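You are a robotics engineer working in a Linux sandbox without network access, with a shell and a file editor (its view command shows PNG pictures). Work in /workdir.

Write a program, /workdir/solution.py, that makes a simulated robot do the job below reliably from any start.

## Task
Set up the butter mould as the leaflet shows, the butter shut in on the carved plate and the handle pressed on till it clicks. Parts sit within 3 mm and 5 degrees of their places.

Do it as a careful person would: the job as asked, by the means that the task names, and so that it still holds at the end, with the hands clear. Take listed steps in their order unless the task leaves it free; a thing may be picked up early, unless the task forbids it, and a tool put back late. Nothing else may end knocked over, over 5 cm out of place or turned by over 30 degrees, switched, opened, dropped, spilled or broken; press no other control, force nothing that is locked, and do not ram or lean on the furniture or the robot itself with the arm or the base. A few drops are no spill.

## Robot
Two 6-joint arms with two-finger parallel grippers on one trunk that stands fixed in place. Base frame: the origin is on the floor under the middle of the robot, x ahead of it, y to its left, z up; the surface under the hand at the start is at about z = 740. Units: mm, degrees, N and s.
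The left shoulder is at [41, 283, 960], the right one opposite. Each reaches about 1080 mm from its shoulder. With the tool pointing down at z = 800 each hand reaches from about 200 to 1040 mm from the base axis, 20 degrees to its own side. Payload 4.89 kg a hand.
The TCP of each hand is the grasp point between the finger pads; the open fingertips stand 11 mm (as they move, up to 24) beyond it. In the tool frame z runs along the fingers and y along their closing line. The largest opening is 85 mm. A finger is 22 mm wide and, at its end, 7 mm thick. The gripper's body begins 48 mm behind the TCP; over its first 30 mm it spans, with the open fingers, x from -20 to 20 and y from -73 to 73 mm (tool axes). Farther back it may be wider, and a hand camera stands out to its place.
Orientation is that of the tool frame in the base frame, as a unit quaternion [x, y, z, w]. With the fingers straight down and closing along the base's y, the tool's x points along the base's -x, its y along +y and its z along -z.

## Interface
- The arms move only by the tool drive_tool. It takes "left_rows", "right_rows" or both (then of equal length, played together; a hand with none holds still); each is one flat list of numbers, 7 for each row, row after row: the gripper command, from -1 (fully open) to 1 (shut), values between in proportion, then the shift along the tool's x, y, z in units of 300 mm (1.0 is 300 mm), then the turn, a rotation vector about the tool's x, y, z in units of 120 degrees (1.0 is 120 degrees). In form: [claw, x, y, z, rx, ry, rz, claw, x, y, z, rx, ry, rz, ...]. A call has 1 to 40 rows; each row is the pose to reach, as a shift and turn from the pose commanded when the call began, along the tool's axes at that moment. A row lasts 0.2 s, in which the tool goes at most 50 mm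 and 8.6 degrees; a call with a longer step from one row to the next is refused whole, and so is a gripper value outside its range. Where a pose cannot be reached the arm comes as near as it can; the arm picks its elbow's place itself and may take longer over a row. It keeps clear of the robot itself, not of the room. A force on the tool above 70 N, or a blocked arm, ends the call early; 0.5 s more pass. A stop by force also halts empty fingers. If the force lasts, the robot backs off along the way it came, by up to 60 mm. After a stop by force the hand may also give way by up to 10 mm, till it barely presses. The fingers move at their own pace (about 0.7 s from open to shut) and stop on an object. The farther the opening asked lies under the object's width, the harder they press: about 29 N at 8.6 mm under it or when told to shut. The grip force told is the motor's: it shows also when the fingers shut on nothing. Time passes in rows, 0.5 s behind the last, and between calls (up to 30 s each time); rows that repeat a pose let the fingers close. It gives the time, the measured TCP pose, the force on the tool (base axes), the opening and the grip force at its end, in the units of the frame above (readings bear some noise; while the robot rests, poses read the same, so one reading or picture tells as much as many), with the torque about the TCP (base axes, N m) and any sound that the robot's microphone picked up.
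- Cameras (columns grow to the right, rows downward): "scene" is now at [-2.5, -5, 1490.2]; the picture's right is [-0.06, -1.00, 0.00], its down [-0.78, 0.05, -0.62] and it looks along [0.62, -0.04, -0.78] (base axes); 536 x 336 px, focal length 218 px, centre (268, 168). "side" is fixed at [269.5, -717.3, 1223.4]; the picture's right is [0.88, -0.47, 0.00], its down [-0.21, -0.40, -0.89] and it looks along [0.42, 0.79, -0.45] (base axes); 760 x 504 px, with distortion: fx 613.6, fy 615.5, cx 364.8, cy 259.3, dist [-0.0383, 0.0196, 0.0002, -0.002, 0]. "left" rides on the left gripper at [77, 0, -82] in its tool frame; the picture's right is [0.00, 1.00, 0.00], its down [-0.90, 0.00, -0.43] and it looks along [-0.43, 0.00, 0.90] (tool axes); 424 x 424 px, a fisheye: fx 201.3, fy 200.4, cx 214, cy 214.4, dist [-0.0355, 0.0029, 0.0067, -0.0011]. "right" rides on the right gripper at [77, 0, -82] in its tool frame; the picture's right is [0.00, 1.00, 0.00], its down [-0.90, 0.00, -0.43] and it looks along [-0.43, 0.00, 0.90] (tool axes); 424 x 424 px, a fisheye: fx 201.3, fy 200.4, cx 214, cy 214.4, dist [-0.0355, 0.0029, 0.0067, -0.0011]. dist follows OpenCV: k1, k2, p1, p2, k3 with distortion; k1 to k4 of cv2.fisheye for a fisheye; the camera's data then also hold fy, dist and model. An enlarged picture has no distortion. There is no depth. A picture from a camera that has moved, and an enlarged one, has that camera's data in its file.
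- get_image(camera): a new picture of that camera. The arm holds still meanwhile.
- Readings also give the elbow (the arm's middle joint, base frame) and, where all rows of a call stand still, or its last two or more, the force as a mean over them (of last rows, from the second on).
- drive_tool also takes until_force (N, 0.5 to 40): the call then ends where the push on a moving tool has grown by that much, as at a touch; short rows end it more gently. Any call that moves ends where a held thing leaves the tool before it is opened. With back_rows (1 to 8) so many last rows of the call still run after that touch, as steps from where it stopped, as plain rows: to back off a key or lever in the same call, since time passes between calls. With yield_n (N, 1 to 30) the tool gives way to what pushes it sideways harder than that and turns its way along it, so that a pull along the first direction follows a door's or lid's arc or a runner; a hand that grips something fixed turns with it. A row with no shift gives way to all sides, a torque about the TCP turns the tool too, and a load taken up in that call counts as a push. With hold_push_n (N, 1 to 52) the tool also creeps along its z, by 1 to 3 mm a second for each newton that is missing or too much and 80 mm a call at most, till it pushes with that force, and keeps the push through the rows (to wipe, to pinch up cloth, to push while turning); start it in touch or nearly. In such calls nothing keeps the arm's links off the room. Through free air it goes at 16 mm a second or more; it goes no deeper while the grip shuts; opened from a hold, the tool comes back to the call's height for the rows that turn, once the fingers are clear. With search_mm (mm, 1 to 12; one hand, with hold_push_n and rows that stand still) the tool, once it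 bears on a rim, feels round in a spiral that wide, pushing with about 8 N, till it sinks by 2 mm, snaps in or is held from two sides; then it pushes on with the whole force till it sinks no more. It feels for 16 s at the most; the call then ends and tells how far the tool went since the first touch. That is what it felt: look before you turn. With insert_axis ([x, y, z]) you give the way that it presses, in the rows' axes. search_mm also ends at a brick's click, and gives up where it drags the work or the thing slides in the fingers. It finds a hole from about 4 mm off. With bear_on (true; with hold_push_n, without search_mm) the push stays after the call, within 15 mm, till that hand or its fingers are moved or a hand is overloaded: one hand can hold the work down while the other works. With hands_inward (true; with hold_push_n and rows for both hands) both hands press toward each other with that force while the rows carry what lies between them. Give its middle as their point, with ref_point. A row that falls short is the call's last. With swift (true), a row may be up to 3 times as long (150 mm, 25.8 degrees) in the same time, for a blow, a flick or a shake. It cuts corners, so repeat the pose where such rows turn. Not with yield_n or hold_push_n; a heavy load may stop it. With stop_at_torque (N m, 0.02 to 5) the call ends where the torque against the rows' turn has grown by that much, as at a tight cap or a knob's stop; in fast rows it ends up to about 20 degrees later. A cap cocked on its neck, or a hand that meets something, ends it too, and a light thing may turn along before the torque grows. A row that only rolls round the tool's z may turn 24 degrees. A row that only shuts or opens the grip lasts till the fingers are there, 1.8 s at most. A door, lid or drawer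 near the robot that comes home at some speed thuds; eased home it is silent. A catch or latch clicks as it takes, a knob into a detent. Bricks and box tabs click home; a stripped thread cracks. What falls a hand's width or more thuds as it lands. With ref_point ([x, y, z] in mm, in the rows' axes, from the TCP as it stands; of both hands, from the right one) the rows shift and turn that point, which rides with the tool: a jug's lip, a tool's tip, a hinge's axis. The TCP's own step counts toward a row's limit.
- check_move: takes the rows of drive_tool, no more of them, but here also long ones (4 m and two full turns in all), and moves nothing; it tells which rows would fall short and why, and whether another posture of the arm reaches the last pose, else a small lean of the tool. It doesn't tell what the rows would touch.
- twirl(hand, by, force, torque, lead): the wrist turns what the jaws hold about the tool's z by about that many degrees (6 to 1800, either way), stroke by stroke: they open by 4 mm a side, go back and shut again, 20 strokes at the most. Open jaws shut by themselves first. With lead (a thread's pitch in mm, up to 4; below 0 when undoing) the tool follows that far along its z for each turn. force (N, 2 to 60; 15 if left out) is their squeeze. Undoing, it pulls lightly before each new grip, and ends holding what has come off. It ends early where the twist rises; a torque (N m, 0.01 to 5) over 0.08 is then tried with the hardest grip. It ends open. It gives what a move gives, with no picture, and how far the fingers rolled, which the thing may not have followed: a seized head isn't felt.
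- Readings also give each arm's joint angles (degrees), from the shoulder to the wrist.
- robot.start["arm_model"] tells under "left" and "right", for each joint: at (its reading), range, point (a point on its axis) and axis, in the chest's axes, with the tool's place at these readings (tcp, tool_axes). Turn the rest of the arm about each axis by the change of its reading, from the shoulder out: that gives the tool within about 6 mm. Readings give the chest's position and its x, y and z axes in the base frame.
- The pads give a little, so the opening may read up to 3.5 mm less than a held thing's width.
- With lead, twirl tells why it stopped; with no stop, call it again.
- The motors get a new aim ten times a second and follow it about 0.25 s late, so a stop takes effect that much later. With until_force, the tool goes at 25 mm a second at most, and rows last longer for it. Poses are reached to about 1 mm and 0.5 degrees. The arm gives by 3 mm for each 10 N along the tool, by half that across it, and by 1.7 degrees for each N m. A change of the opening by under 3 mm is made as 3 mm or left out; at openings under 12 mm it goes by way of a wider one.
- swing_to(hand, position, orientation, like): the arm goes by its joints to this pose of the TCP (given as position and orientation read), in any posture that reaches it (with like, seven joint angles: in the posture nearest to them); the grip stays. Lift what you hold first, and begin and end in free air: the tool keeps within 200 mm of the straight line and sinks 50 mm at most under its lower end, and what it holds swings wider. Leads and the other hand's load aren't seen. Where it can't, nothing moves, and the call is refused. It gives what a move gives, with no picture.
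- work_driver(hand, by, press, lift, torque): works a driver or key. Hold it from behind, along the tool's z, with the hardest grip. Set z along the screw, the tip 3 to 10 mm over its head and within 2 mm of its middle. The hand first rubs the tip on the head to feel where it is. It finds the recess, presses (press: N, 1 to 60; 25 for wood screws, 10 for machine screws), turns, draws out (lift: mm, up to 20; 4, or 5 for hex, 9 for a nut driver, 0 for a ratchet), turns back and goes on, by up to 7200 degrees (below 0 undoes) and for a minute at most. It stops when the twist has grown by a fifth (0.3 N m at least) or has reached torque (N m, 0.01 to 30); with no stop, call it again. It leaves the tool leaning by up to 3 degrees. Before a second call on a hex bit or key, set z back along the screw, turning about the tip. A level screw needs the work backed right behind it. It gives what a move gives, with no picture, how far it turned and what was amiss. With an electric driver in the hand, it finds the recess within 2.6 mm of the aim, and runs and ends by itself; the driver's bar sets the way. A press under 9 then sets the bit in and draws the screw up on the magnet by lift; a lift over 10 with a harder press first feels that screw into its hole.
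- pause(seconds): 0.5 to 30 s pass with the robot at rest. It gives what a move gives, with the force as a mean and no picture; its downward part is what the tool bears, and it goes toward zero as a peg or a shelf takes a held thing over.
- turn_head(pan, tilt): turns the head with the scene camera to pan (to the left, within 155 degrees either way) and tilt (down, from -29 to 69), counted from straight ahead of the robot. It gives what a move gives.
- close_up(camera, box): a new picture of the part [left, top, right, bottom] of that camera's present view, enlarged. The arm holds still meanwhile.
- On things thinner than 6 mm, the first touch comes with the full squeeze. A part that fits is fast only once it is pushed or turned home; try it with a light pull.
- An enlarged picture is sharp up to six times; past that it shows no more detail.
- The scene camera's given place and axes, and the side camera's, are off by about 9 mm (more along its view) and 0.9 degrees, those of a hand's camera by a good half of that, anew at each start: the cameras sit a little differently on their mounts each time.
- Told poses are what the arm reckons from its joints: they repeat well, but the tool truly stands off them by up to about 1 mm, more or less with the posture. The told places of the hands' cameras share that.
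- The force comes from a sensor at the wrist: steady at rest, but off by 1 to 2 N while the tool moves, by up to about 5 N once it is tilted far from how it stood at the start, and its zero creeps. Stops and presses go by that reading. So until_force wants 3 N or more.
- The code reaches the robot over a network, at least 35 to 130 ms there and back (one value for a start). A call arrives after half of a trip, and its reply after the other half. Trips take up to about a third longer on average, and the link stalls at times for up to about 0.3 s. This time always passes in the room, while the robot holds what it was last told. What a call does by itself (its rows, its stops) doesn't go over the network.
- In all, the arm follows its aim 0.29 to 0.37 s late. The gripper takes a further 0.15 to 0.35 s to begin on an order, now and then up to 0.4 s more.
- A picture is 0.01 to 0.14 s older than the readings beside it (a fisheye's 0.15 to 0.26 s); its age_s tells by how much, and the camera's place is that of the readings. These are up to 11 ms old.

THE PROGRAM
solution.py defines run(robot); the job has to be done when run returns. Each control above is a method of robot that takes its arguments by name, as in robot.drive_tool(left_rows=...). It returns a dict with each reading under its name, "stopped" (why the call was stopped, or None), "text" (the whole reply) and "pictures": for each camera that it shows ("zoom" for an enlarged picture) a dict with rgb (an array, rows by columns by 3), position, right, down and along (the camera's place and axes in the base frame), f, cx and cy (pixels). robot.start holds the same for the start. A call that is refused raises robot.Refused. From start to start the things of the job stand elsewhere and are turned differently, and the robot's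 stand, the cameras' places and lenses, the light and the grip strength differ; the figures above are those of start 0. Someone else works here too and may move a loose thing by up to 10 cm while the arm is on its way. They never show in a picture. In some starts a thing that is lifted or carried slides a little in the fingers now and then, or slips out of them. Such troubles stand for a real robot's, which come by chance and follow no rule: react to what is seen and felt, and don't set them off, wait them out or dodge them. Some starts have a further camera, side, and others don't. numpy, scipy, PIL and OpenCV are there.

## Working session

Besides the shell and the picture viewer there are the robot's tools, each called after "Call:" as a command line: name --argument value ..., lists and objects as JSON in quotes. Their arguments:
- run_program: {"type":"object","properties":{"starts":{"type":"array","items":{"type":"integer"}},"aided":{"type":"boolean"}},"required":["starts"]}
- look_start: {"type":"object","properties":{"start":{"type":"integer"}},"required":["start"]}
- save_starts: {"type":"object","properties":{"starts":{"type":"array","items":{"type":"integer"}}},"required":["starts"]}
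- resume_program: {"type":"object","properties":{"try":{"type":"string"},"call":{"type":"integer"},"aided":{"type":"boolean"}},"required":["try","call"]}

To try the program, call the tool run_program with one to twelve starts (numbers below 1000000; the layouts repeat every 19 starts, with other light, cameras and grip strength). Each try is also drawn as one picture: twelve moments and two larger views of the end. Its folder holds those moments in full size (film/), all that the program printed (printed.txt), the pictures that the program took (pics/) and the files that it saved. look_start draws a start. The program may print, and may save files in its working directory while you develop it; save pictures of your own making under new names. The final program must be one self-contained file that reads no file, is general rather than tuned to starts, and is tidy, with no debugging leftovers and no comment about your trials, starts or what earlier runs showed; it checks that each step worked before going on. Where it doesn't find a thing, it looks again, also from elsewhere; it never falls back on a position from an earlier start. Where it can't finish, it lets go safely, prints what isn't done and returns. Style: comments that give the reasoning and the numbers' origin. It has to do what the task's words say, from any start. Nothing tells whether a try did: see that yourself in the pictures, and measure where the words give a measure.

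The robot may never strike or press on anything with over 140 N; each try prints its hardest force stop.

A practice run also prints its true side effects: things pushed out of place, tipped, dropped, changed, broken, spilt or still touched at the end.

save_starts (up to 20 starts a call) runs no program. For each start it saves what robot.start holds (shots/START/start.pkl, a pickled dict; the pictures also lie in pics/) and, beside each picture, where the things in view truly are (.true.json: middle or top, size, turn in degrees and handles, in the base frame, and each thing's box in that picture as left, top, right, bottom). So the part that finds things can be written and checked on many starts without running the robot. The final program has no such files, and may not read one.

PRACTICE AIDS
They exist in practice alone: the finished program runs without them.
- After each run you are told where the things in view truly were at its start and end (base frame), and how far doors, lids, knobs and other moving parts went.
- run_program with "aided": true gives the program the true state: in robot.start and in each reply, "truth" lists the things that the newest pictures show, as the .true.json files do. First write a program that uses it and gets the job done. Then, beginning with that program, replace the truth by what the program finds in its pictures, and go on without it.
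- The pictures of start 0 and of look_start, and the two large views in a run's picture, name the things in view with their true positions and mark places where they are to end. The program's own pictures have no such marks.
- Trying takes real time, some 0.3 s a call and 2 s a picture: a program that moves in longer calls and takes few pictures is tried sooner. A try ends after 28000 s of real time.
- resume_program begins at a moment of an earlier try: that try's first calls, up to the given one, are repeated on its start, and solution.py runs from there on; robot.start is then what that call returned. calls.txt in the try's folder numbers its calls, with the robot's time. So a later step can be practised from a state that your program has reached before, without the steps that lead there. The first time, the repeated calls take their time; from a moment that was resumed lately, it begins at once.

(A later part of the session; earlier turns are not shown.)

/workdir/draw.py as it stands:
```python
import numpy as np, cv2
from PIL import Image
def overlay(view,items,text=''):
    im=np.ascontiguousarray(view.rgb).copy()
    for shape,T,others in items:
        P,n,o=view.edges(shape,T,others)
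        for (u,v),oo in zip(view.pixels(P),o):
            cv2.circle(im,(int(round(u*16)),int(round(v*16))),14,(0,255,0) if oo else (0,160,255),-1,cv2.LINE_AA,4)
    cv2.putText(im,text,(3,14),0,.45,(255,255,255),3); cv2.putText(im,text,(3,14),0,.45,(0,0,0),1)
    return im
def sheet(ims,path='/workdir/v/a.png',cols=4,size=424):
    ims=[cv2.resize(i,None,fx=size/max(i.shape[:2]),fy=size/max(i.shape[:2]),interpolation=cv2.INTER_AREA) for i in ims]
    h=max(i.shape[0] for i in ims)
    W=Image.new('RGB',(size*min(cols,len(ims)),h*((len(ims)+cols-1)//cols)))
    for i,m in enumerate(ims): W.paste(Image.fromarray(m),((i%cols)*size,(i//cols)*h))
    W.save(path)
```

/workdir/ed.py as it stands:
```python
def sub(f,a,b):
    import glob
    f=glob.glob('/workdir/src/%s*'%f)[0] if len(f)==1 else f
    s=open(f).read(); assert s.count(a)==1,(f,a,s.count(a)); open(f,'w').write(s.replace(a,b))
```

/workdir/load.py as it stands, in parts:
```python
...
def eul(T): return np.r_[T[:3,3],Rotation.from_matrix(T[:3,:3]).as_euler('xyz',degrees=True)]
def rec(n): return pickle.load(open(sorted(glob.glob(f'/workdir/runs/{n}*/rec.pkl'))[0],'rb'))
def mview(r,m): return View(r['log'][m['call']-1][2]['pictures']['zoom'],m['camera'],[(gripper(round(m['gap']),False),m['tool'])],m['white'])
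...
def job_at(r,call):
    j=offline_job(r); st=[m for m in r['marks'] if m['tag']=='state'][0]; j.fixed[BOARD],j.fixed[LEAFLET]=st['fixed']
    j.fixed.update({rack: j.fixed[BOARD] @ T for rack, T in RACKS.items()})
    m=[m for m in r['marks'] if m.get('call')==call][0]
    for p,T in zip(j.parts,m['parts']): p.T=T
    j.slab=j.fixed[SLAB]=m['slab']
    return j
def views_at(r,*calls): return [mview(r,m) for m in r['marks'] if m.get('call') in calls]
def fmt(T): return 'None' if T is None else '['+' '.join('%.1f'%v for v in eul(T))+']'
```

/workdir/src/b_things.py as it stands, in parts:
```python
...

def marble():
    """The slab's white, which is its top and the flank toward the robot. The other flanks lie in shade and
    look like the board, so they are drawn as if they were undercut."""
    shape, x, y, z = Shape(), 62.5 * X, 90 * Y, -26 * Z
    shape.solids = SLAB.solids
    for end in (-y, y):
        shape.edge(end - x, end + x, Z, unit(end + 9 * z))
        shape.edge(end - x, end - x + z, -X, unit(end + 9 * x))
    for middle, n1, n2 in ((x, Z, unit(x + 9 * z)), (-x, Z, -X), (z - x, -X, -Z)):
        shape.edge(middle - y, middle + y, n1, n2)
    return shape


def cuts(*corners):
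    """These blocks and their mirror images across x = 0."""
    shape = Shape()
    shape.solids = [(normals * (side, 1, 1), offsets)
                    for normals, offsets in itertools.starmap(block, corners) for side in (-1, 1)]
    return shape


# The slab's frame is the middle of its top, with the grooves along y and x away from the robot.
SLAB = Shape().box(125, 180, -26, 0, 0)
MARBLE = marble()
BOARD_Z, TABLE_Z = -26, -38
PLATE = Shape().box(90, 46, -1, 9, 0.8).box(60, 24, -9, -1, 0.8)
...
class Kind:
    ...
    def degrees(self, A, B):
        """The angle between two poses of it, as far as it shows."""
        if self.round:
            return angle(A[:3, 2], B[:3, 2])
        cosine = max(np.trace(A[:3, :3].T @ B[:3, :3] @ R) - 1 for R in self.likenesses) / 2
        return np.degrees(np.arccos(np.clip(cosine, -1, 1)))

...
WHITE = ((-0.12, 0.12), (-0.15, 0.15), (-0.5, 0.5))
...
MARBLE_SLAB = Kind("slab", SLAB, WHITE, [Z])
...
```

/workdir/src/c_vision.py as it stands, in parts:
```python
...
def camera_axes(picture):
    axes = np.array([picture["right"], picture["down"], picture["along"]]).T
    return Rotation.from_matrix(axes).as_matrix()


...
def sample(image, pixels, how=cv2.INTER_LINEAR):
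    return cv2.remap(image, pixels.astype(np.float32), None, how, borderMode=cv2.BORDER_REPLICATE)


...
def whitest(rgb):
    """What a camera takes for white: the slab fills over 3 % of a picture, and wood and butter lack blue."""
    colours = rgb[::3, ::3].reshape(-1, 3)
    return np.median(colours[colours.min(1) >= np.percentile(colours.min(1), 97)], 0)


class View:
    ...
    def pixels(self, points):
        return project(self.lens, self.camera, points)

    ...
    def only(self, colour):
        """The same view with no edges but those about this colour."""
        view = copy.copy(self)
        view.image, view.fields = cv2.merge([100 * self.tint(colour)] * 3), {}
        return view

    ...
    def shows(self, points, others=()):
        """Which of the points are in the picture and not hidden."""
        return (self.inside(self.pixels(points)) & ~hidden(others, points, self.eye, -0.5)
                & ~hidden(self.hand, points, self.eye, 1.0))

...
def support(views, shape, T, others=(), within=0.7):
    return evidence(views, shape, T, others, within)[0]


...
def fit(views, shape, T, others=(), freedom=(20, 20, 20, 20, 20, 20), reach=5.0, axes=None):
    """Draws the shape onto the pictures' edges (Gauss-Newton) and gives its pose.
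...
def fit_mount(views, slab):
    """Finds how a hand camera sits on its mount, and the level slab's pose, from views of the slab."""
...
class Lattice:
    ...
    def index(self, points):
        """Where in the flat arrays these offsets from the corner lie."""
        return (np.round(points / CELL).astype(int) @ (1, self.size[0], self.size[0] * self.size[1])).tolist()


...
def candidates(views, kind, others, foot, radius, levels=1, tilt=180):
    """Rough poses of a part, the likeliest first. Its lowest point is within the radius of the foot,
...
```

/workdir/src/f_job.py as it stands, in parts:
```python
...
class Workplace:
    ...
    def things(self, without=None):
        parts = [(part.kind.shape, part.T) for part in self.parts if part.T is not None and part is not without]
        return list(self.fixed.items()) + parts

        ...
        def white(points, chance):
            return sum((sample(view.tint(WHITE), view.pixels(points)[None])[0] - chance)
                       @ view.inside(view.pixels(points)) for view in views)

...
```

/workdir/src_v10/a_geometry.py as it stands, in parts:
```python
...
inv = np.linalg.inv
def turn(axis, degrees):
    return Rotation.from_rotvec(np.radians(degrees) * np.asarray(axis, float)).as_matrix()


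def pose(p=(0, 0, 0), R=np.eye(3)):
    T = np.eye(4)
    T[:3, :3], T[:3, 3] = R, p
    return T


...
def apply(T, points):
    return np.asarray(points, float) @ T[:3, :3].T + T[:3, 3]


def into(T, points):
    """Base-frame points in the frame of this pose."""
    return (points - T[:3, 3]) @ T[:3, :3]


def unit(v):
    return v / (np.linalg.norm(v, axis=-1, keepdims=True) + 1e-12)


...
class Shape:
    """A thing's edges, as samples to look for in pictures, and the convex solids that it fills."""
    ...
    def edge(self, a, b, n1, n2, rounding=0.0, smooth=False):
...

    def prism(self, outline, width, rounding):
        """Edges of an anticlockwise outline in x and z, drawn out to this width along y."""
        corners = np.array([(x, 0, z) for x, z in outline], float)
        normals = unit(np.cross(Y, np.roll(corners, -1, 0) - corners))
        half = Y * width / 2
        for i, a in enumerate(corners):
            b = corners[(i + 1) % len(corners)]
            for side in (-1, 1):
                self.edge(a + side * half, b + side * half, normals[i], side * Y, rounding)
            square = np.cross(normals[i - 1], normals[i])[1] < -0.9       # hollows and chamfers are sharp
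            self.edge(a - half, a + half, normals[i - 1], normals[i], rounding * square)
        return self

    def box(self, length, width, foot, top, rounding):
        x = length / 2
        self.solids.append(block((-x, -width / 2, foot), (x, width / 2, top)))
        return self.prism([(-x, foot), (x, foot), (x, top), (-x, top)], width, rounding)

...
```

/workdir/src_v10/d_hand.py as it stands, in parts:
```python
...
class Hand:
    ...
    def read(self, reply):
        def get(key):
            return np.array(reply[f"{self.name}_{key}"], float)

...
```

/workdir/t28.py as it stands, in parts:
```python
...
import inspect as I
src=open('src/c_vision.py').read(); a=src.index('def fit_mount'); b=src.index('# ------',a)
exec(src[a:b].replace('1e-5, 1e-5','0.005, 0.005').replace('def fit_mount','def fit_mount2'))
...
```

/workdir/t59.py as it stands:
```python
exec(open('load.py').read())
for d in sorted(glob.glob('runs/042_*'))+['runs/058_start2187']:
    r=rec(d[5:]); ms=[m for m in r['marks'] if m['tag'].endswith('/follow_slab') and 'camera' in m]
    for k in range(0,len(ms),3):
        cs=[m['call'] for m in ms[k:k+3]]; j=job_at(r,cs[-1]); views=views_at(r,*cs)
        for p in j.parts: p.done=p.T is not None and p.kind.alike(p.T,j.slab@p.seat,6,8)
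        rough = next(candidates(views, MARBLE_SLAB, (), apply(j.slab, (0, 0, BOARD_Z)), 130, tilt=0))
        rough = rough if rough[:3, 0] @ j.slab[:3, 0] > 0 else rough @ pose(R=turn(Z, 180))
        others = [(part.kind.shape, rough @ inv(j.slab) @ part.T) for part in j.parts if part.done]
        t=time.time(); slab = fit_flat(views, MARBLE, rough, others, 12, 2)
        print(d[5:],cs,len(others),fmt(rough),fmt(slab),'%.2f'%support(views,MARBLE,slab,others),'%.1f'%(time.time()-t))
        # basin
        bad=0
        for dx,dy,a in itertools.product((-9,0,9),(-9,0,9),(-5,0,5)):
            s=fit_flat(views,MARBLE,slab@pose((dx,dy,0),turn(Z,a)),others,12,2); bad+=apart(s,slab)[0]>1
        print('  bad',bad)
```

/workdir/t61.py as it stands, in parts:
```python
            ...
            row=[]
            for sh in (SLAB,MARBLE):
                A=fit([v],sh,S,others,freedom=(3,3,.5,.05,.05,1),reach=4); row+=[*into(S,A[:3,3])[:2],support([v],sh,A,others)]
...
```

```bash
cd /workdir && cat > t62.py <<'E'
exec(open('load.py').read())
r=rec('047_start1004'); j=job_at(r,160); v=views_at(r,160)[0]
others=[t for t in j.things() if t[0] is not SLAB]
sheet([v.rgb,overlay(v,[(MARBLE,j.slab,others)]),overlay(v,[(SLAB,j.slab,others)])],cols=3,size=640)
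E
python3 t62.py; grep -n "" runs/047_start1004/log.txt | sed -n 1,200p | cut -c1-170 | grep -v "sight_slab \[\|sight_load held" | head -70
```

```text
1: 11    22 calibrate right True [0.4 2.3 1.0 0.3 -0.2 0.5] slab [784.6 -50.2 779.8 0.0 -0.0 -0.0] white [190. 194. 194.] cpu 0
2: 18    39 calibrate left True [3.9 -3.0 -5.5 -0.2 0.1 0.1] slab [784.8 -50.6 778.4 0.0 -0.0 0.0] white [240.  228.5 221. ] cpu 1
3: 35    69 take_stock board [50.7 -0.4 -38.1 -0.0 -0.0 -0.1] leaflet [267.3 62.9 -38.0 0.0 0.0 -4.0] carved plate[976.4 -223.0 761.3 -1.4 -0.4 80.8] butter[855.4 -217.1 
4: 39    90 inspect carved plate True [976.6 -222.0 762.0 -0.8 -0.3 80.7] {'sup': 0.98, 'col': 0.97, 'rgb': '0.29 0.36 -0.39 -0.30 -0.66 -0.44'} cpu 0
5: 40    90 plan right seat=True up=[0. 0. 1.] roll=0 w=46 open=70 lean=6 yaw=81 held=[-27.0 0.0 27.6 180.0 -6.0 180.0] cpu 5
7: 46   106 pick_up gap 46.4 30.3 N cpu 0
18: 65   130 insert  cpu 3
20: 69   139 inspect carved plate True seat[-0.1 -0.7 -0.9 -2.3 0.8 -0.4] {'sup': 1.0} cpu 1
21: 74   150 inspect long side True [805.2 149.8 785.8 0.2 0.0 90.1] {'sup': 0.96, 'col': 0.99, 'rgb': '0.18 0.32 -0.48 -0.31 -1.02 -0.18'} cpu 1
22: 75   150 plan left seat=True up=[0. 0. 1.] roll=0 w=10 open=34 lean=0 yaw=-90 held=[-0.0 -0.0 35.9 180.0 0.0 0.0] cpu 3
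23:   [80] stopped in row 6 (left hand): the held thing left the tool
24: 80   166 pick_up TROUBLE the long side slipped out of the fingers {'sup': 0.99, 'col': 0.99, 'rgb': '0.18 0.21 -0.37 -0.33 -0.40 -0.20'}
25: 82   169 recover  cpu 0
26: 88   179 search long side[804.6 151.2 785.5 -0.4 -0.1 90.0] cpu 18
27: 95   212 inspect long side True [804.3 151.3 786.2 0.2 -0.1 90.1] {'sup': 0.97, 'col': 0.95, 'rgb': '0.17 0.29 -0.44 -0.31 -0.76 -0.12'} cpu 1
28: 96   212 plan left seat=True up=[0. 0. 1.] roll=0 w=10 open=34 lean=0 yaw=-90 held=[-0.0 -0.0 35.9 180.0 0.0 0.0] cpu 0
30:103   227 pick_up gap 10.1 32.6 N cpu 1
37:115   246 insert  cpu 3
39:119   253 inspect long side True seat[0.1 0.3 -0.2 0.2 -0.0 0.2] {'sup': 1.0} cpu 1
40:123   261 inspect long side True [744.9 149.7 785.8 0.2 -0.0 90.1] {'sup': 0.94, 'col': 1.0, 'rgb': '0.18 0.22 -0.39 -0.31 -0.30 -0.19'} cpu 0
41:124   261 plan left seat=True up=[0. 0. 1.] roll=0 w=10 open=34 lean=0 yaw=-90 held=[-0.0 -0.0 35.9 180.0 0.0 0.0] cpu 0
43:130   274 pick_up gap 10.1 32.6 N cpu 1
50:142   294 insert  cpu 3
52:146   301 inspect long side True seat[-0.4 0.2 -0.4 0.2 -0.0 0.3] {'sup': 1.0} cpu 1
53:150   309 inspect short end True [870.2 149.7 780.2 -0.5 0.1 90.0] {'sup': 0.99, 'col': 1.0, 'rgb': '0.34 0.41 -0.55 -0.38 -0.70 -0.45'} cpu 0
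54:151   309 plan left seat=True up=[0. 0. 1.] roll=0 w=10 open=34 lean=6 yaw=-90 held=[0.0 0.0 29.9 180.0 -6.0 0.0] cpu 3
56:157   325 pick_up gap 10.1 33.0 N cpu 1
59:163   343 insert TROUBLE the left hand could not get to its place {'sup': 1.0}
61:170   359 set_down  cpu 2
62:170   359 recover  cpu 2
63:175   370 inspect short end True [585.0 -131.0 768.4 -0.0 0.2 179.7] {'sup': 0.98, 'col': 1.0, 'rgb': '0.34 0.43 -0.54 -0.39 -1.01 -0.57'} cpu 1
64:176   370 plan right seat=True up=[0. 0. 1.] roll=0 w=10 open=34 lean=0 yaw=-0 held=[-0.0 0.0 29.9 180.0 0.0 0.0] cpu 0
66:182   381 pick_up gap 10.1 33.3 N cpu 1
73:194   400 insert  cpu 2
75:198   406 inspect short end True seat[0.5 0.1 -0.8 -0.1 0.2 -179.8] {'sup': 0.97} cpu 1
76:203   418 inspect short end True [930.1 149.8 780.4 -0.3 0.1 90.0] {'sup': 0.98, 'col': 1.0, 'rgb': '0.35 0.44 -0.56 -0.36 -0.74 -0.56'} cpu 0
77:204   418 plan left seat=True up=[0. 0. 1.] roll=0 w=10 open=34 lean=0 yaw=-90 held=[-9.0 -0.0 29.9 180.0 0.0 0.0] cpu 0
79:210   431 pick_up gap 10.1 32.7 N cpu 0
80:   [211] stopped in row 3 (left hand): the held thing left the tool
81:211   433 insert TROUBLE the short end slipped out of the fingers {'col': 0.88, 'sup': 0.93, 'rgb': '0.34 0.49 -0.59 -0.28 -1.82 -0.88'}
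82:213   436 recover  cpu 0
83:220   450 search short end[930.6 150.6 780.1 -0.0 -0.1 89.7] cpu 5
84:227   470 inspect short end True [930.7 150.5 779.8 -0.3 0.0 89.7] {'sup': 0.99, 'col': 1.0, 'rgb': '0.35 0.45 -0.56 -0.36 -0.72 -0.53'} cpu 0
85:228   470 plan left seat=True up=[0. 0. 1.] roll=0 w=10 open=34 lean=0 yaw=90 held=[9.0 0.0 29.9 180.0 0.0 180.0] cpu 0
87:234   482 pick_up gap 10.1 33.3 N cpu 0
94:246   501 insert  cpu 1
96:250   507 inspect short end True seat[-0.4 0.2 -0.4 -0.1 0.0 0.3] {'sup': 0.98} cpu 0
98:254   515 astray ['seat[-0.1 -0.7 -0.9 -2.3 0.8 -0.4]', 'seat[0.3 0.1 -0.5 0.1 -0.0 0.2]', 'seat[-0.2 0.1 -0.7 0.6 0.0 0.2]', 'seat[0.6 0.1 -0.9 0.1 -0.2 180.0]', 'sea
99:261   531 inspect butter True [855.9 -217.0 769.4 0.0 -0.1 146.1] {'sup': 1.0, 'col': 0.99, 'rgb': '0.06 0.09 -0.49 -0.37 0.00 0.11'} cpu 0
100:262   531 plan right seat=True up=[0. 0. 1.] roll=0 w=45 open=69 lean=0 yaw=-34 held=[0.0 0.0 23.7 180.0 0.0 0.0] cpu 2
102:270   549 pick_up gap 43.7 3.3 N cpu 0
109:282   565 insert  cpu 1
111:288   575 inspect butter True seat[0.4 -0.1 -1.1 -0.1 -1.8 0.4] {'sup': 0.95} cpu 0
113:294   586 square_up right cpu 0
114:298   595 inspect presser True [727.9 -243.8 771.1 -0.3 0.1 6.5] {'sup': 0.97, 'col': 0.99, 'rgb': '0.15 0.20 -0.37 -0.28 -0.41 -0.19'} cpu 0
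115:299   595 plan right seat=True up=[0. 0. 1.] roll=0 w=46 open=70 lean=0 yaw=6 held=[0.0 0.0 13.6 180.0 0.0 180.0] cpu 3
117:305   608 pick_up gap 46.4 29.8 N cpu 1
124:317   624 insert  cpu 1
126:321   633 inspect presser True seat[0.5 -0.2 -1.4 -0.3 0.1 -0.1] {'sup': 0.99} cpu 0
127:325   641 inspect handle True [828.0 -322.9 773.3 0.1 0.1 64.7] {'sup': 0.98, 'col': 0.94, 'rgb': '0.31 0.43 -0.55 -0.34 -1.05 -0.41'} cpu 0
128:326   641 plan right seat=True up=[0. 0. 1.] roll=0 w=38 open=62 lean=0 yaw=-10 held=[-0.0 0.0 14.5 180.0 0.0 180.0] cpu 1
130:332   653 pick_up gap 37.6 32.4 N cpu 0
137:344   669 insert  cpu 1
139:348   676 inspect handle True seat[0.1 0.5 0.6 0.0 0.1 142.3] {'sup': 0.93} cpu 0
140:   [352] heard: snap
141:353   686 press True cpu 0
143:359   699 square_up right cpu 0
145:363   708 astray ['seat[-0.1 -0.7 -0.9 -2.3 0.8 -0.4]', 'seat[0.3 0.2 -0.7 -0.0 -0.2 0.0]', 'seat[0.0 0.4 -1.1 0.2 -0.1 0.1]', 'seat[0.1 0.1 -1.5 -0.2 0.3 179.9]', 's
```

View /workdir/v/a.png

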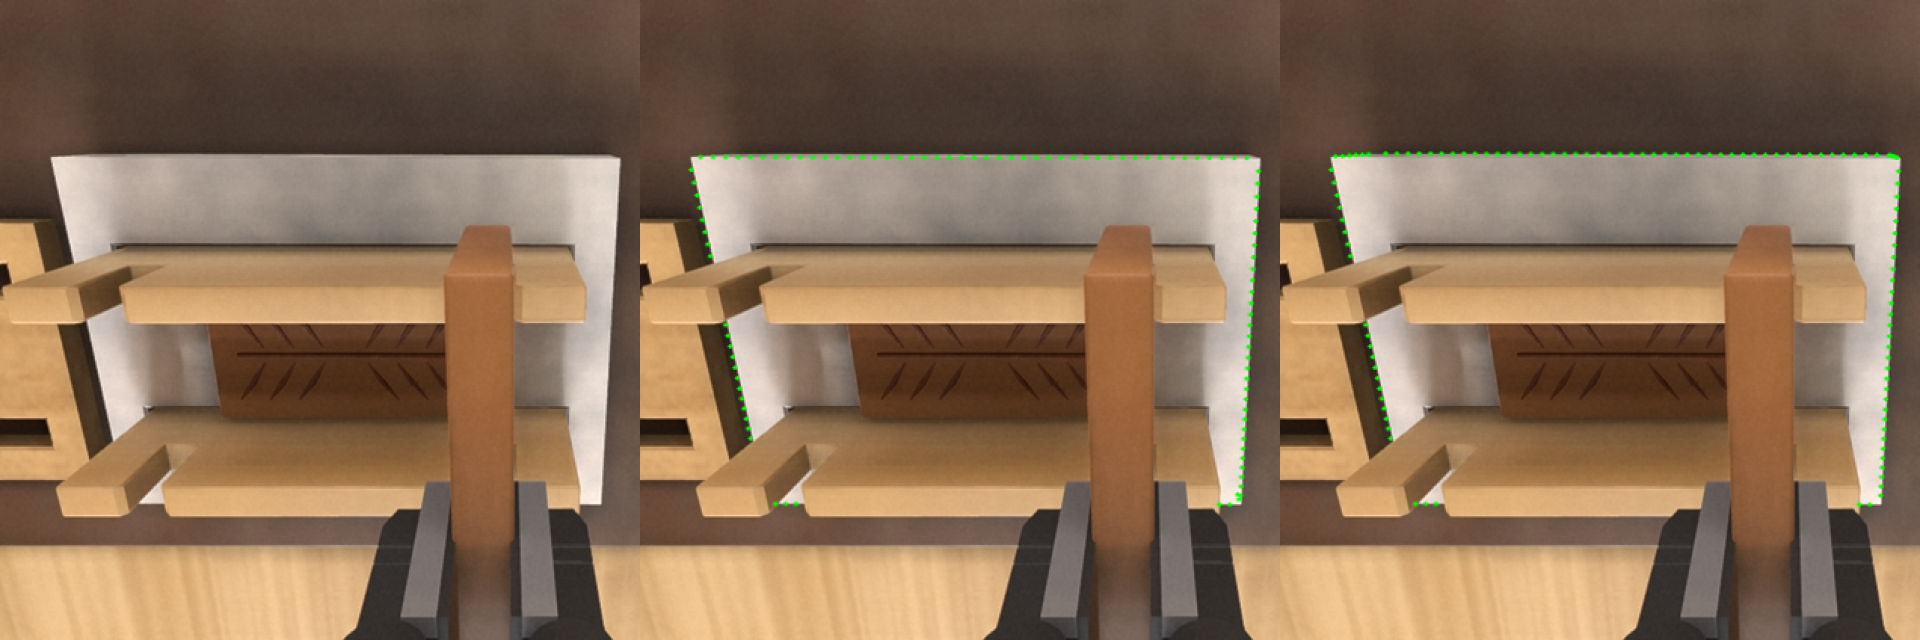

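```bash
cd /workdir && cat t56.py; cat > t63.py <<'E'
exec(open('load.py').read())
for d in sorted(glob.glob('runs/03[2-9]_*')+glob.glob('runs/04[0127]_*')+glob.glob('runs/058_*'))[int(sys.argv[1])::2]:
    try: r=rec(d[5:]+'/../'+d[5:])
    except Exception as e: continue
    if not [m for m in r['marks'] if m['tag']=='state']: continue
    res={k:[] for k in ('-x','+x','-y','+y')}
    for m in r['marks']:
        if 'camera' in m and m.get('slab') is not None and m['white'] is not None and m['call']>35:
            S=m['slab']; e=into(S,m['camera'][:3,3])
            v=None
            for k,(i,sg) in zip(res,((0,-1),(0,1),(1,-1),(1,1))):
                h=(62.5,90)[i]; f=(sg*e[i]-h)/(e[2]+26)
                if f<0.08 or (k!='+x' and len(res[k])>5): continue
                if v is None: v=mview(r,m); j=job_at(r,m['call']); o=[t for t in j.things() if t[0] is not SLAB]
                q=np.zeros((9,3)); q[:,i]=sg*(h+.2); q[:,1-i]=np.linspace(-50,50,9); q[:,2]=-13
                P=apply(S,q); P=P[v.shows(P,o)]
                if len(P)>4: res[k].append(np.median(sample(v.rgb,v.pixels(P)[None])[0].mean(1))/v.white.mean())
    print(d[5:],*('%s %s'%(k,'%.2f..%.2f (%d)'%(min(x),max(x),len(x)) if x else '-') for k,x in res.items()),sep='   ',flush=True)
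E
(python3 t63.py 0 > /tmp/o0 & python3 t63.py 1 > /tmp/o1; wait); cat /tmp/o0 /tmp/o1
```

```text
exec(open('load.py').read())
for d in sorted(glob.glob('runs/03[4-9]_*')+glob.glob('runs/04[017]_*')+glob.glob('runs/058_*'))[int(sys.argv[1])::2]:
    try: r=rec(d[5:]+'/../'+d[5:])
    except Exception as e: continue
    st=[m for m in r['marks'] if m['tag']=='state']
    if not st: continue
    S=st[0]['slab']; res={}
    for m in r['marks']:
        if 'camera' in m and m['white'] is not None and m['call']<120:
            p=r['log'][m['call']-1][2]['pictures']['zoom']; e=into(S,m['camera'][:3,3]); f=(np.abs(e[:2])-(62.5,90))/(e[2]+26)
            for i in (0,1):
                if f[i]>0.2:
                    q=np.zeros((9,3)); q[:,i]=np.sign(e[i])*(62.5,90)[i]; q[:,1-i]=np.linspace(-50,50,9); q[:,2]=-8
                    px=project(p,m['camera'],apply(S,q))
                    if (px>3).all() and (px<np.array(p['rgb'].shape[1::-1])-3).all():
                        res.setdefault(('-+'[int(e[i]>0)]+'xy'[i]),[]).append(np.median(sample(p['rgb'],px[None])[0][:,2])/m['white'][2])
    print(d[5:],' '.join('%s %.2f(%d)'%(k,np.median(v),len(v)) for k,v in sorted(res.items())),flush=True)
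032_start51   -x 0.84..0.96 (6)   +x 0.50..0.55 (2)   -y 0.32..0.39 (4)   +y 0.29..0.70 (6)
032_start56   -x 0.82..0.95 (6)   +x -   -y 0.49..0.49 (1)   +y 0.33..0.38 (6)
032_start62   -x 0.88..0.97 (6)   +x -   -y 0.50..0.50 (1)   +y 0.31..0.37 (6)
033_start22   -x 0.88..1.11 (6)   +x -   -y -   +y -
033_start56   -x 0.62..0.99 (5)   +x 0.73..0.73 (1)   -y -   +y -
034_start24   -x 0.95..1.07 (6)   +x -   -y 0.46..0.53 (2)   +y 0.28..0.41 (5)
034_start56   -x 0.72..0.96 (6)   +x -   -y 0.50..0.50 (1)   +y 0.32..0.40 (6)
034_start6   -x 0.73..0.95 (6)   +x -   -y 0.40..0.44 (3)   +y 0.28..0.34 (6)
035_start70   -x 0.87..1.03 (6)   +x -   -y 0.37..0.40 (5)   +y 0.29..0.34 (6)
035_start72   -x 0.46..0.87 (6)   +x -   -y 0.30..0.38 (6)   +y 0.28..0.35 (6)
035_start74   -x 0.13..0.96 (6)   +x -   -y 0.31..0.37 (5)   +y 0.29..0.36 (6)
036_start70   -x 0.90..1.07 (6)   +x -   -y 0.40..0.42 (3)   +y 0.28..0.33 (6)
036_start73   -x 0.72..0.95 (6)   +x -   -y 0.36..0.44 (6)   +y 0.25..0.35 (6)
036_start78   -x 0.92..1.00 (6)   +x -   -y 0.35..0.41 (6)   +y 0.25..0.32 (6)
037_start80   -x 0.69..0.81 (6)   +x 0.59..0.59 (1)   -y 0.33..0.37 (6)   +y 0.29..0.38 (6)
037_start83   -x 0.77..0.90 (6)   +x 0.38..0.59 (4)   -y 0.37..0.41 (6)   +y 0.29..0.38 (6)
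037_start85   -x 0.89..0.94 (6)   +x -   -y 0.36..0.49 (6)   +y 0.31..0.35 (6)
038_start81   -x 0.84..0.93 (6)   +x -   -y 0.44..0.50 (6)   +y 0.27..0.37 (6)
038_start84   -x 0.91..1.00 (6)   +x 0.49..0.61 (5)   -y 0.32..0.42 (6)   +y 0.30..0.42 (6)
038_start90   -x 0.86..1.01 (6)   +x 0.39..0.46 (4)   -y 0.36..0.48 (6)   +y 0.27..0.31 (6)
039_start100   -x 0.88..1.05 (6)   +x 0.59..0.59 (1)   -y 0.39..0.53 (6)   +y 0.29..0.35 (6)
039_start109   -x 0.90..0.98 (6)   +x 0.35..0.36 (2)   -y 0.40..0.45 (3)   +y 0.29..0.39 (5)
039_start97   -x 0.84..0.90 (6)   +x -   -y 0.35..0.44 (4)   +y 0.30..0.35 (5)
040_start0   -x 0.80..1.01 (6)   +x 0.50..0.62 (6)   -y 0.34..0.42 (2)   +y 0.31..0.37 (6)
040_start53   -x 0.84..0.95 (6)   +x -   -y 0.29..0.39 (6)   +y 0.28..0.40 (6)
041_start104   -x 0.89..1.05 (6)   +x -   -y 0.37..0.43 (3)   +y 0.28..0.39 (5)
041_start108   -x 0.91..1.00 (6)   +x 0.42..0.42 (1)   -y 0.37..0.42 (6)   +y 0.28..0.37 (5)
041_start97   -x 0.83..0.99 (6)   +x -   -y 0.32..0.47 (6)   +y 0.30..0.34 (5)
042_start101   -x 0.58..1.20 (5)   +x -   -y 0.39..0.52 (3)   +y 0.33..0.51 (6)
042_start105   -x 0.34..1.01 (4)   +x -   -y 0.40..0.43 (2)   +y 0.31..0.40 (3)
042_start95   -x 0.30..1.26 (6)   +x -   -y 0.33..0.43 (6)   +y 0.28..0.36 (6)
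047_start1002   -x 0.82..0.98 (6)   +x 0.35..0.37 (2)   -y 0.37..0.50 (3)   +y 0.26..0.41 (5)
047_start1004   -x 0.85..1.01 (6)   +x 0.56..0.56 (1)   -y 0.42..0.48 (6)   +y 0.33..0.37 (6)
047_start1006   -x 0.84..1.01 (6)   +x 0.57..0.57 (1)   -y 0.42..0.45 (6)   +y 0.29..0.36 (6)
058_start2021   -x 0.89..1.00 (6)   +x 0.32..0.35 (2)   -y 0.34..0.43 (5)   +y 0.31..0.39 (6)
058_start2104   -x 0.89..1.07 (6)   +x 0.38..0.40 (2)   -y 0.39..0.48 (3)   +y 0.30..0.39 (5)
058_start2187   -x 0.82..0.96 (2)   +x -   -y 0.27..0.39 (5)   +y 0.30..0.30 (2)
032_start54   -x 0.82..0.89 (6)   +x -   -y 0.24..0.39 (4)   +y 0.31..0.37 (6)
032_start59   -x 0.88..1.04 (6)   +x -   -y 0.36..0.54 (4)   +y 0.34..0.44 (6)
032_start68   -x 0.78..0.90 (6)   +x -   -y 0.36..0.40 (6)   +y 0.28..0.36 (6)
033_start23   -x 0.79..0.96 (6)   +x -   -y 0.34..0.40 (6)   +y -
033_start59   -x 0.86..1.10 (6)   +x -   -y 0.38..0.40 (3)   +y -
034_start51   -x 0.85..0.94 (6)   +x 0.36..0.36 (1)   -y 0.35..0.41 (6)   +y 0.29..0.32 (6)
034_start59   -x 0.86..1.04 (6)   +x -   -y 0.37..0.52 (4)   +y 0.34..0.45 (6)
034_start62   -x 0.88..0.94 (6)   +x -   -y 0.40..0.46 (3)   +y 0.31..0.38 (6)
035_start71   -x 0.95..1.04 (6)   +x 0.46..0.48 (2)   -y 0.46..0.55 (4)   +y 0.33..0.38 (6)
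035_start73   -x 0.81..0.93 (6)   +x -   -y 0.36..0.43 (5)   +y 0.27..0.34 (6)
035_start76   -x 0.47..0.95 (6)   +x 0.52..0.52 (1)   -y 0.37..0.46 (5)   +y 0.29..0.33 (6)
036_start72   -x 0.37..0.89 (6)   +x -   -y 0.32..0.34 (3)   +y 0.27..0.35 (6)
036_start77   -x 0.92..1.01 (6)   +x 0.55..0.55 (1)   -y 0.43..0.52 (2)   +y 0.30..0.37 (6)
036_start79   -x 0.80..1.00 (6)   +x -   -y 0.34..0.39 (6)   +y 0.30..0.34 (6)
037_start82   -x 0.85..0.97 (6)   +x -   -y 0.39..0.45 (6)   +y 0.30..0.38 (6)
037_start84   -x 0.95..1.02 (6)   +x 0.33..0.55 (3)   -y 0.39..0.46 (5)   +y 0.34..0.39 (6)
037_start87   -x 0.81..1.02 (6)   +x 0.59..0.59 (1)   -y 0.38..0.48 (6)   +y 0.28..0.34 (6)
038_start83   -x 0.77..0.83 (6)   +x 0.44..0.44 (1)   -y 0.38..0.50 (4)   +y 0.30..0.44 (6)
038_start89   -x 0.88..1.01 (6)   +x 0.42..0.56 (2)   -y 0.33..0.40 (6)   +y 0.30..0.39 (6)
038_start94   -x 0.87..0.99 (6)   +x -   -y 0.42..0.55 (4)   +y 0.30..0.35 (6)
039_start103   -x 0.93..1.07 (6)   +x 0.49..0.56 (6)   -y 0.43..0.43 (1)   +y 0.32..0.39 (6)
039_start113   -x 0.90..0.98 (6)   +x -   -y 0.48..0.52 (5)   +y 0.31..0.42 (5)
039_start98   -x 0.73..0.90 (6)   +x -   -y 0.40..0.40 (1)   +y 0.30..0.36 (6)
040_start50   -x 0.78..0.89 (6)   +x -   -y 0.38..0.46 (6)   +y 0.30..0.38 (5)
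040_start68   -x 0.79..0.90 (6)   +x -   -y 0.47..0.47 (1)   +y 0.28..0.40 (6)
041_start106   -x 0.82..0.96 (6)   +x -   -y 0.39..0.39 (1)   +y 0.31..0.36 (6)
041_start116   -x 0.86..1.00 (6)   +x -   -y 0.36..0.49 (6)   +y 0.29..0.35 (6)
041_start99   -x 0.80..0.86 (6)   +x -   -y 0.33..0.45 (3)   +y 0.29..0.38 (6)
042_start102   -x 0.89..1.03 (6)   +x 0.39..0.39 (1)   -y 0.38..0.42 (3)   +y 0.28..0.36 (6)
042_start107   -x 0.37..1.01 (6)   +x -   -y 0.37..0.43 (4)   +y 0.33..0.38 (6)
047_start1001   -x 0.90..1.01 (6)   +x -   -y 0.37..0.41 (4)   +y 0.34..0.39 (5)
047_start1005   -x 0.90..1.03 (6)   +x -   -y 0.28..0.33 (5)   +y 0.30..0.40 (5)
058_start1003   -x 0.78..0.90 (6)   +x -   -y 0.26..0.31 (3)   +y 0.31..0.42 (5)
058_start2079   -x 0.89..1.06 (6)   +x 0.52..0.67 (3)   -y 0.42..0.42 (1)   +y 0.31..0.39 (6)
058_start2154   -x 0.70..1.00 (6)   +x -   -y 0.37..0.55 (6)   +y 0.39..0.45 (6)
```

```bash
cd /workdir && PYTHONPATH=. python3 - <<'E'
from ed import sub
import re
s=open('src/b_things.py').read()
s=s[:s.index('def marble():')]+s[s.index('def cuts('):]
s=s.replace('MARBLE = marble()\n','')
open('src/b_things.py','w').write(s)
for f in ('src/c_vision.py','src/f_job.py'):
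    s=open(f).read(); s=re.sub(r'\bMARBLE\b','SLAB',s); open(f,'w').write(s)
sub('a','''    def prism(self, outline, width, rounding):
        """Edges of an anticlockwise outline in x and z, drawn out to this width along y."""''','''    def prism(self, outline, width, rounding, undercut=0):
        """Edges of an anticlockwise outline in x and z, drawn out to this width along y.

        With an undercut the two ends count as facing down, so that no camera above sees them."""''')
sub('a','normals[i], side * Y, rounding)','normals[i], unit(side * Y - undercut * Z), rounding)')
sub('a','def box(self, length, width, foot, top, rounding):','def box(self, length, width, foot, top, rounding, undercut=0):')
sub('a','(-x, top)], width, rounding)','(-x, top)], width, rounding, undercut)')
sub('b','''SLAB = Shape().box(125, 180, -26, 0, 0)''','''# Its end faces lie in shade and look like the board, so there its white stops at the upper edge.
SLAB = Shape().box(125, 180, -26, 0, 0, undercut=3)''')
E
sed -i 's/for sh in (SLAB,MARBLE)/for sh in (OLD,SLAB)/; 1a OLD=Shape().box(125,180,-26,0,0)' t61.py t58.py; sed -i 's/MARBLE,/SLAB,/g' t59.py
python3 t58.py; python3 t59.py;  (python3 t61.py 0 > /tmp/o0 & python3 t61.py 1 > /tmp/o1; wait); cat /tmp/o0 /tmp/o1; cat t54.py
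```

```text
73 [0.1 -1.9 -0.1 -0.0 -0.0 0.0] 0.6392778184678819
73 [0.1 0.1 -0.1 -0.0 0.0 0.0] 1.0
103 [-0.5 0.3 -0.3 0.0 0.0 0.1] 1.0
103 [-0.5 0.3 -0.3 0.0 0.0 0.1] 1.0
[778.7 49.3 778.4 0.0 0.0 0.0]
[779.0 48.8 778.5 0.0 0.0 -0.2] 0.46418154336572665
[784.7 48.9 778.6 0.0 -0.0 0.1] 0.983739837398374
[784.7 48.9 778.5 0.0 -0.0 0.1] 0.9857723577235772
[779.1 48.7 778.3 -0.0 0.0 -0.2] 0.45919186844784987
[784.8 48.7 778.3 -0.0 -0.0 -0.0] 1.0
[784.9 48.7 778.2 -0.0 -0.0 -0.0] 1.0
042_start101 [64, 66, 68] 0 [640.1 49.8 778.4 0.0 0.0 0.0] [641.8 48.6 778.4 0.0 0.0 1.8] 1.00 0.1
  bad 0
042_start101 [124, 126, 128] 1 [578.5 48.5 778.5 0.0 0.0 0.0] [578.5 48.2 778.4 -0.0 0.0 0.1] 0.58 0.1
  bad 13
042_start101 [292, 294, 296] 1 [577.6 47.7 777.9 0.0 0.0 0.0] [576.4 47.8 777.9 -0.0 -0.0 0.7] 0.70 0.1
  bad 0
042_start102 [243, 245, 247] 6 [691.7 -56.4 779.0 0.0 0.0 -4.8] [694.9 -54.6 779.0 -0.0 0.0 -4.5] 0.91 0.2
  bad 0
042_start105 [62, 64, 66] 0 [630.0 48.8 779.2 0.0 0.0 0.0] [637.2 47.9 779.3 0.0 -0.0 -1.0] 0.92 0.1
  bad 0
042_start105 [89, 91, 93] 0 [630.0 48.8 779.2 0.0 0.0 0.0] [636.4 49.0 779.2 -0.0 -0.0 -1.0] 0.98 0.1
  bad 0
042_start107 [65, 67, 69] 0 [748.2 50.2 778.1 0.0 0.0 0.0] [750.2 51.1 778.1 0.0 -0.0 1.2] 1.00 0.1
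  bad 0
042_start107 [512, 514, 516] 5 [781.9 51.6 778.0 0.0 0.0 0.0] [786.4 52.2 778.1 0.0 0.0 1.4] 0.88 0.1
  bad 0
042_start95 [476, 478, 480] 0 [547.5 -49.3 779.0 0.0 0.0 0.0] [548.9 -48.3 779.0 0.0 0.0 -0.8] 1.00 0.1
  bad 0
042_start95 [590, 592, 594] 3 [491.9 -48.7 779.1 0.0 0.0 0.0] [493.2 -49.0 779.1 -0.0 0.0 -0.6] 0.91 0.1
  bad 0
058_start2187 [83, 85, 88] 0 [778.7 49.3 778.4 0.0 0.0 0.0] [784.8 48.7 778.4 -0.0 -0.0 0.0] 0.99 0.2
  bad 0
037_start80 26 min sup 0.99 0.99 max shift [0.41 0.65 0.41 0.46]
037_start83 16 min sup 0.94 0.94 max shift [0.37 0.43 0.37 0.43]
037_start85 26 min sup 1.00 1.00 max shift [0.39 0.53 0.39 0.53]
038_start81 26 min sup 1.00 1.00 max shift [0.57 0.36 0.57 0.36]
038_start84 26 min sup 0.97 0.97 max shift [0.52 0.46 0.52 0.46]
038_start90 22 min sup 1.00 1.00 max shift [0.5  0.39 0.5  0.39]
039_start100 26 min sup 1.00 1.00 max shift [0.84 0.31 0.84 0.31]
039_start109 52 min sup 0.95 0.95 max shift [0.9  0.55 0.9  0.55]
039_start97 19 min sup 1.00 1.00 max shift [0.48 0.33 0.48 0.33]
041_start104 28 min sup 0.99 0.99 max shift [0.69 0.65 0.69 0.65]
041_start108 26 min sup 0.99 0.99 max shift [0.41 0.37 0.41 0.37]
041_start97 26 min sup 0.99 0.99 max shift [0.46 0.31 0.46 0.31]
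047_start1001 26 min sup 1.00 1.00 max shift [0.79 0.55 0.79 0.55]
047_start1005 26 min sup 0.98 0.98 max shift [0.71 0.59 0.71 0.59]
058_start1003 26 min sup 0.95 0.95 max shift [0.61 0.54 0.61 0.54]
058_start2079 26 min sup 0.96 0.96 max shift [0.72 0.54 0.72 0.54]
058_start2154 26 min sup 0.99 0.99 max shift [0.37 0.19 0.37 0.19]
037_start82 26 min sup 0.90 0.99 max shift [0.57 0.44 0.57 0.44]
037_start84 19 min sup 1.00 1.00 max shift [0.47 0.18 0.47 0.18]
037_start87 26 min sup 1.00 1.00 max shift [0.36 0.62 0.36 0.62]
038_start83 23 min sup 0.94 0.94 max shift [0.44 0.35 0.44 0.35]
    302 [-0.01  0.85  0.88 -0.01  0.13  0.99] [   6.13 -103.17  177.79]
    306 [ 0.07  0.63  0.89  0.07 -0.05  0.98] [   7.78 -101.8   164.91]
038_start89 26 min sup 0.88 0.98 max shift [0.53 0.85 0.53 0.26]
038_start94 28 min sup 1.00 1.00 max shift [0.49 0.31 0.49 0.31]
039_start103 26 min sup 1.00 1.00 max shift [0.92 0.4  0.92 0.4 ]
039_start113 41 min sup 0.90 0.90 max shift [0.55 0.4  0.55 0.4 ]
039_start98 28 min sup 0.99 0.99 max shift [0.69 0.41 0.69 0.41]
041_start106 26 min sup 0.94 0.94 max shift [0.82 0.63 0.82 0.63]
041_start116 26 min sup 0.99 0.99 max shift [0.64 0.46 0.64 0.46]
041_start99 26 min sup 1.00 1.00 max shift [0.44 0.41 0.44 0.41]
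047_start1002 26 min sup 0.99 0.99 max shift [0.44 0.35 0.44 0.35]
047_start1004 29 min sup 0.98 1.00 max shift [0.56 0.6  0.56 0.6 ]
047_start1006 26 min sup 0.99 0.99 max shift [0.34 0.29 0.34 0.29]
058_start2021 26 min sup 0.99 0.99 max shift [0.72 0.34 0.72 0.34]
058_start2104 26 min sup 0.99 0.99 max shift [0.55 0.46 0.55 0.46]
    73 [ 0.07 -1.9   0.8   0.07  0.19  1.  ] [  2.44 104.31 137.55]
058_start2187 2 min sup 0.80 1.00 max shift [0.1  1.9  0.1  0.29]
exec(open('load.py').read())
import os
S=sorted(map(int,os.listdir('shots')))[int(sys.argv[1])::2]
for s in S:
    st=pickle.load(open(f'shots/{s}/start.pkl','rb')); tr=truth(s); c=np.array(tr['grooved marble slab']['centre'])+13*Z
    p=st['pictures']['scene']; out=[]
    for w in (None,np.percentile(p['rgb'],98)):
        v=View(p,pose(p['position'],camera_axes(p)),white=w)
        T=next(candidates([v], MARBLE_SLAB, (), np.array([650, 0, 752]), 450, tilt=0))
        out.append(np.linalg.norm((T[:3,3]-c)[:2]).round())
    print(s,out,whitest(p['rgb']),flush=True)
```

```bash
cd /workdir && sed -i "s/for w in (None,np.percentile(p\['rgb'\],98)):/for w in (None,):/" t54.py && cat > t64.py <<'E'
exec(open('load.py').read())
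for d in sorted(glob.glob('runs/03[79]_*')+glob.glob('runs/04[17]_*')+glob.glob('runs/058_*'))[int(sys.argv[1])::2]:
    try: r=rec(d[5:]+'/../'+d[5:])
    except Exception as e: continue
    st=[m for m in r['marks'] if m['tag']=='state']
    if not st: continue
    S=st[0]['slab']; ms=[m for m in r['marks'] if 'camera' in m]
    m=ms[0]; views=[mview(r,m).only(WHITE)]
    guess=pose(S[:3,3]+(30,-30,0))
    rough = next(candidates(views, MARBLE_SLAB, (), apply(guess, (0, 0, BOARD_Z)), 110, tilt=0))
    slab = fit(views, SLAB, rough, freedom=(10, 10, 10, 0.5, 0.5, 5), reach=25)
    sup=support(views, SLAB, slab, within=3)
    yaw = np.degrees(np.arctan(slab[1, 0] / slab[0, 0])); slab=pose((*slab[:2, 3], 777.3), turn(Z, yaw))
    out='%s spot %s %.2f'%(d[5:],fmt(inv(S)@slab),sup)
    cs=[m for m in ms if m['tag']=='/calibrate']
    logs=[l for l in open(d+'/log.txt') if ' calibrate ' in l]
    for k in (0,3):
        views=[mview(r,m) for m in cs[k:k+3]]
        for v,m in zip(views,cs[k:k+3]):
            p=r['log'][m['call']-1][2]['pictures']['zoom']; v.white=whitest(v.rgb)
            st0=r.get('start'); 
            lens=st0['pictures'][m['name']]; P=pose(st0[m['name']+'_position'],Rotation.from_quat(st0[m['name']+'_orientation']).as_matrix())
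            v.camera=m['tool']@inv(P)@pose(lens['position'],camera_axes(lens))
        err,s2=fit_mount(views,slab); slab=s2
        old=np.array([float(x) for x in logs[k//3].split('[')[1].split(']')[0].split()])
        out+=' | %.2f %s'%(support(views,SLAB,s2),np.round(eul(err)-old,1))
    print(out,flush=True)
E
(python3 t64.py 0 > /tmp/o0 2>&1 & python3 t64.py 1 > /tmp/o1 2>&1; wait); cat /tmp/o0 /tmp/o1;  (python3 t54.py 0 > /tmp/o0 & python3 t54.py 1 > /tmp/o1; wait); cat /tmp/o0 /tmp/o1 | sed 's/np.float64//; s/[][()]/ /g' | sort -k2 -n | tail -8; cat /tmp/o0 /tmp/o1 | wc -l
```

```text
037_start80 spot [47.9 -8.6 -1.2 0.0 0.0 -0.4] 0.74 | 0.70 [-0.1 -0.4  0.4 -0.   0.1 -0.1] | 0.74 [-0.2  0.7 -1.8  0.   0.1 -0.3]
037_start83 spot [-1.5 0.9 -1.7 -0.0 0.0 0.1] 1.00 | 1.00 [-0. -0. -0. -0. -0. -0.] | 1.00 [-0.  0. -0. -0. -0.  0.]
037_start85 spot [-3.7 5.8 -2.3 0.0 0.0 0.1] 1.00 | 1.00 [ 0. -0. -0.  0. -0. -0.] | 1.00 [-0. -0.  0. -0. -0. -0.]
039_start100 spot [-2.8 -2.7 -1.3 -0.0 0.0 0.5] 1.00 | 1.00 [ 0.1  0.   0.  -0.  -0.  -0. ] | 1.00 [-0. -0.  0.  0. -0.  0.]
039_start109 spot [-11.5 -1.8 -2.2 -0.0 0.0 -0.0] 1.00 | 1.00 [ 0. -0. -0. -0. -0.  0.] | 1.00 [-0.1  0.   0.  -0.  -0.  -0. ]
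039_start97 spot [3.0 5.0 -1.7 -0.0 0.0 -0.1] 1.00 | 1.00 [ 0.  0. -0.  0. -0.  0.] | 1.00 [-0. -0.  0. -0.  0.  0.]
041_start104 spot [-0.6 -1.9 -1.2 -0.0 0.0 0.2] 1.00 | 1.00 [-0. -0. -0. -0. -0.  0.] | 1.00 [-0.  0.  0.  0. -0. -0.]
041_start108 spot [3.6 -2.3 -1.4 0.0 0.0 0.1] 1.00 | 1.00 [-0.  0.  0. -0.  0. -0.] | 1.00 [-0.  0. -0.  0.  0. -0.]
041_start97 spot [2.9 5.1 -1.6 -0.0 0.0 0.2] 1.00 | 1.00 [ 0. -0. -0.  0. -0. -0.] | 1.00 [ 0.  0.  0. -0. -0.  0.]
047_start1001 spot [1.1 1.3 -0.5 -0.0 0.0 -0.0] 1.00 | 1.00 [-0. -0.  0. -0. -0. -0.] | 1.00 [-0.  0.  0.  0. -0. -0.]
047_start1005 spot [-2.1 -0.4 -1.7 -0.0 0.0 0.3] 1.00 | 1.00 [-0.  0.  0. -0. -0. -0.] | 1.00 [-0.  0.  0.  0.  0.  0.]
058_start1003 spot [-6.5 6.1 -1.1 -0.0 -0.0 0.9] 1.00 | 1.00 [-0.  0. -0.  0.  0. -0.] | 1.00 [-0.  0.  0. -0.  0. -0.]
058_start2079 spot [3.2 -1.6 -2.8 -0.0 0.0 -0.0] 1.00 | 1.00 [-0.   0.   0.1 -0.   0.   0. ] | 1.00 [ 0. -0. -0.  0. -0.  0.]
058_start2154 spot [-2.8 -0.3 -2.2 0.0 0.0 0.1] 1.00 | 1.00 [ 0.  0. -0.  0.  0.  0.] | 1.00 [-0. -0. -0.  0. -0. -0.]
037_start82 spot [12.2 -1.1 -1.5 -0.0 0.0 0.2] 1.00 | 1.00 [-0. -0. -0. -0. -0. -0.] | 1.00 [ 0. -0. -0.  0.  0.  0.]
037_start84 spot [4.6 1.0 -1.1 -0.0 0.0 0.3] 1.00 | 1.00 [-0.  0. -0.  0.  0. -0.] | 1.00 [ 0. -0.  0. -0.  0.  0.]
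037_start87 spot [-1.6 -2.8 -1.8 -0.0 0.0 -0.8] 1.00 | 1.00 [ 0.  0.  0.  0.  0. -0.] | 1.00 [ 0. -0. -0. -0. -0. -0.]
039_start103 spot [-0.7 5.3 -1.8 -0.0 -0.0 0.3] 1.00 | 1.00 [-0. -0.  0. -0.  0.  0.] | 1.00 [-0.  0.  0. -0.  0. -0.]
039_start113 spot [5.5 4.9 -2.6 -0.0 0.0 0.7] 1.00 | 1.00 [-0. -0.  0.  0.  0.  0.] | 1.00 [-0. -0.  0.  0. -0.  0.]
039_start98 spot [-3.8 -0.3 -2.0 -0.0 -0.0 -0.5] 1.00 | 1.00 [ 0. -0. -0.  0.  0. -0.] | 1.00 [ 0.  0. -0. -0. -0.  0.]
041_start106 spot [6.0 1.9 -2.0 -0.0 0.0 0.9] 1.00 | 1.00 [-0. -0. -0. -0.  0. -0.] | 1.00 [ 0.  0. -0. -0. -0.  0.]
041_start116 spot [-2.4 -6.4 -1.4 -0.0 0.0 -0.1] 1.00 | 1.00 [ 0. -0.  0. -0.  0. -0.] | 1.00 [ 0.  0. -0.  0.  0. -0.]
041_start99 spot [-4.5 0.3 -2.1 -0.0 0.0 -0.2] 1.00 | 1.00 [0. 0. 0. 0. 0. 0.] | 1.00 [ 0.  0.  0.  0.  0. -0.]
047_start1002 spot [-3.0 0.1 -1.5 -0.0 0.0 0.1] 1.00 | 1.00 [-0. -0. -0. -0. -0. -0.] | 1.00 [ 0.  0.  0. -0. -0. -0.]
047_start1004 spot [-2.0 0.3 -1.1 -0.0 0.0 0.5] 1.00 | 1.00 [-0. -0. -0. -0. -0. -0.] | 1.00 [ 0.  0.  0. -0.  0.  0.]
047_start1006 spot [-3.6 1.8 -1.4 -0.0 0.0 0.3] 1.00 | 1.00 [ 0. -0. -0. -0.  0. -0.] | 1.00 [-0.  0.  0.  0.  0.  0.]
058_start2021 spot [-7.2 5.6 -1.6 -0.0 0.0 0.1] 1.00 | 1.00 [-0. -0. -0.  0. -0.  0.] | 1.00 [-0.  0. -0. -0.  0.  0.]
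058_start2104 spot [5.5 -1.0 -1.9 -0.0 0.0 0.7] 1.00 | 1.00 [-0. -0. -0.  0.  0.  0.] | 1.00 [-0.  0. -0. -0.  0.  0.]
058_start2187 spot [2.9 -6.5 -1.1 0.0 -0.0 0.1] 1.00 | 1.00 [0. 0. 0. 0. 0. 0.] | 1.00 [-0.  0.  0.  0.  0. -0.]
16   36.0    242.  242.5 245.  
2051   36.0    223. 232. 247. 
2125   36.0    199. 192. 190. 
2106   38.0    255. 253. 252. 
2150   39.0    234. 224. 214. 
2035   40.0    211.  216.  232.5 
2079   43.0    222. 225. 229. 
2132   50.0    228. 231. 241. 
219
```

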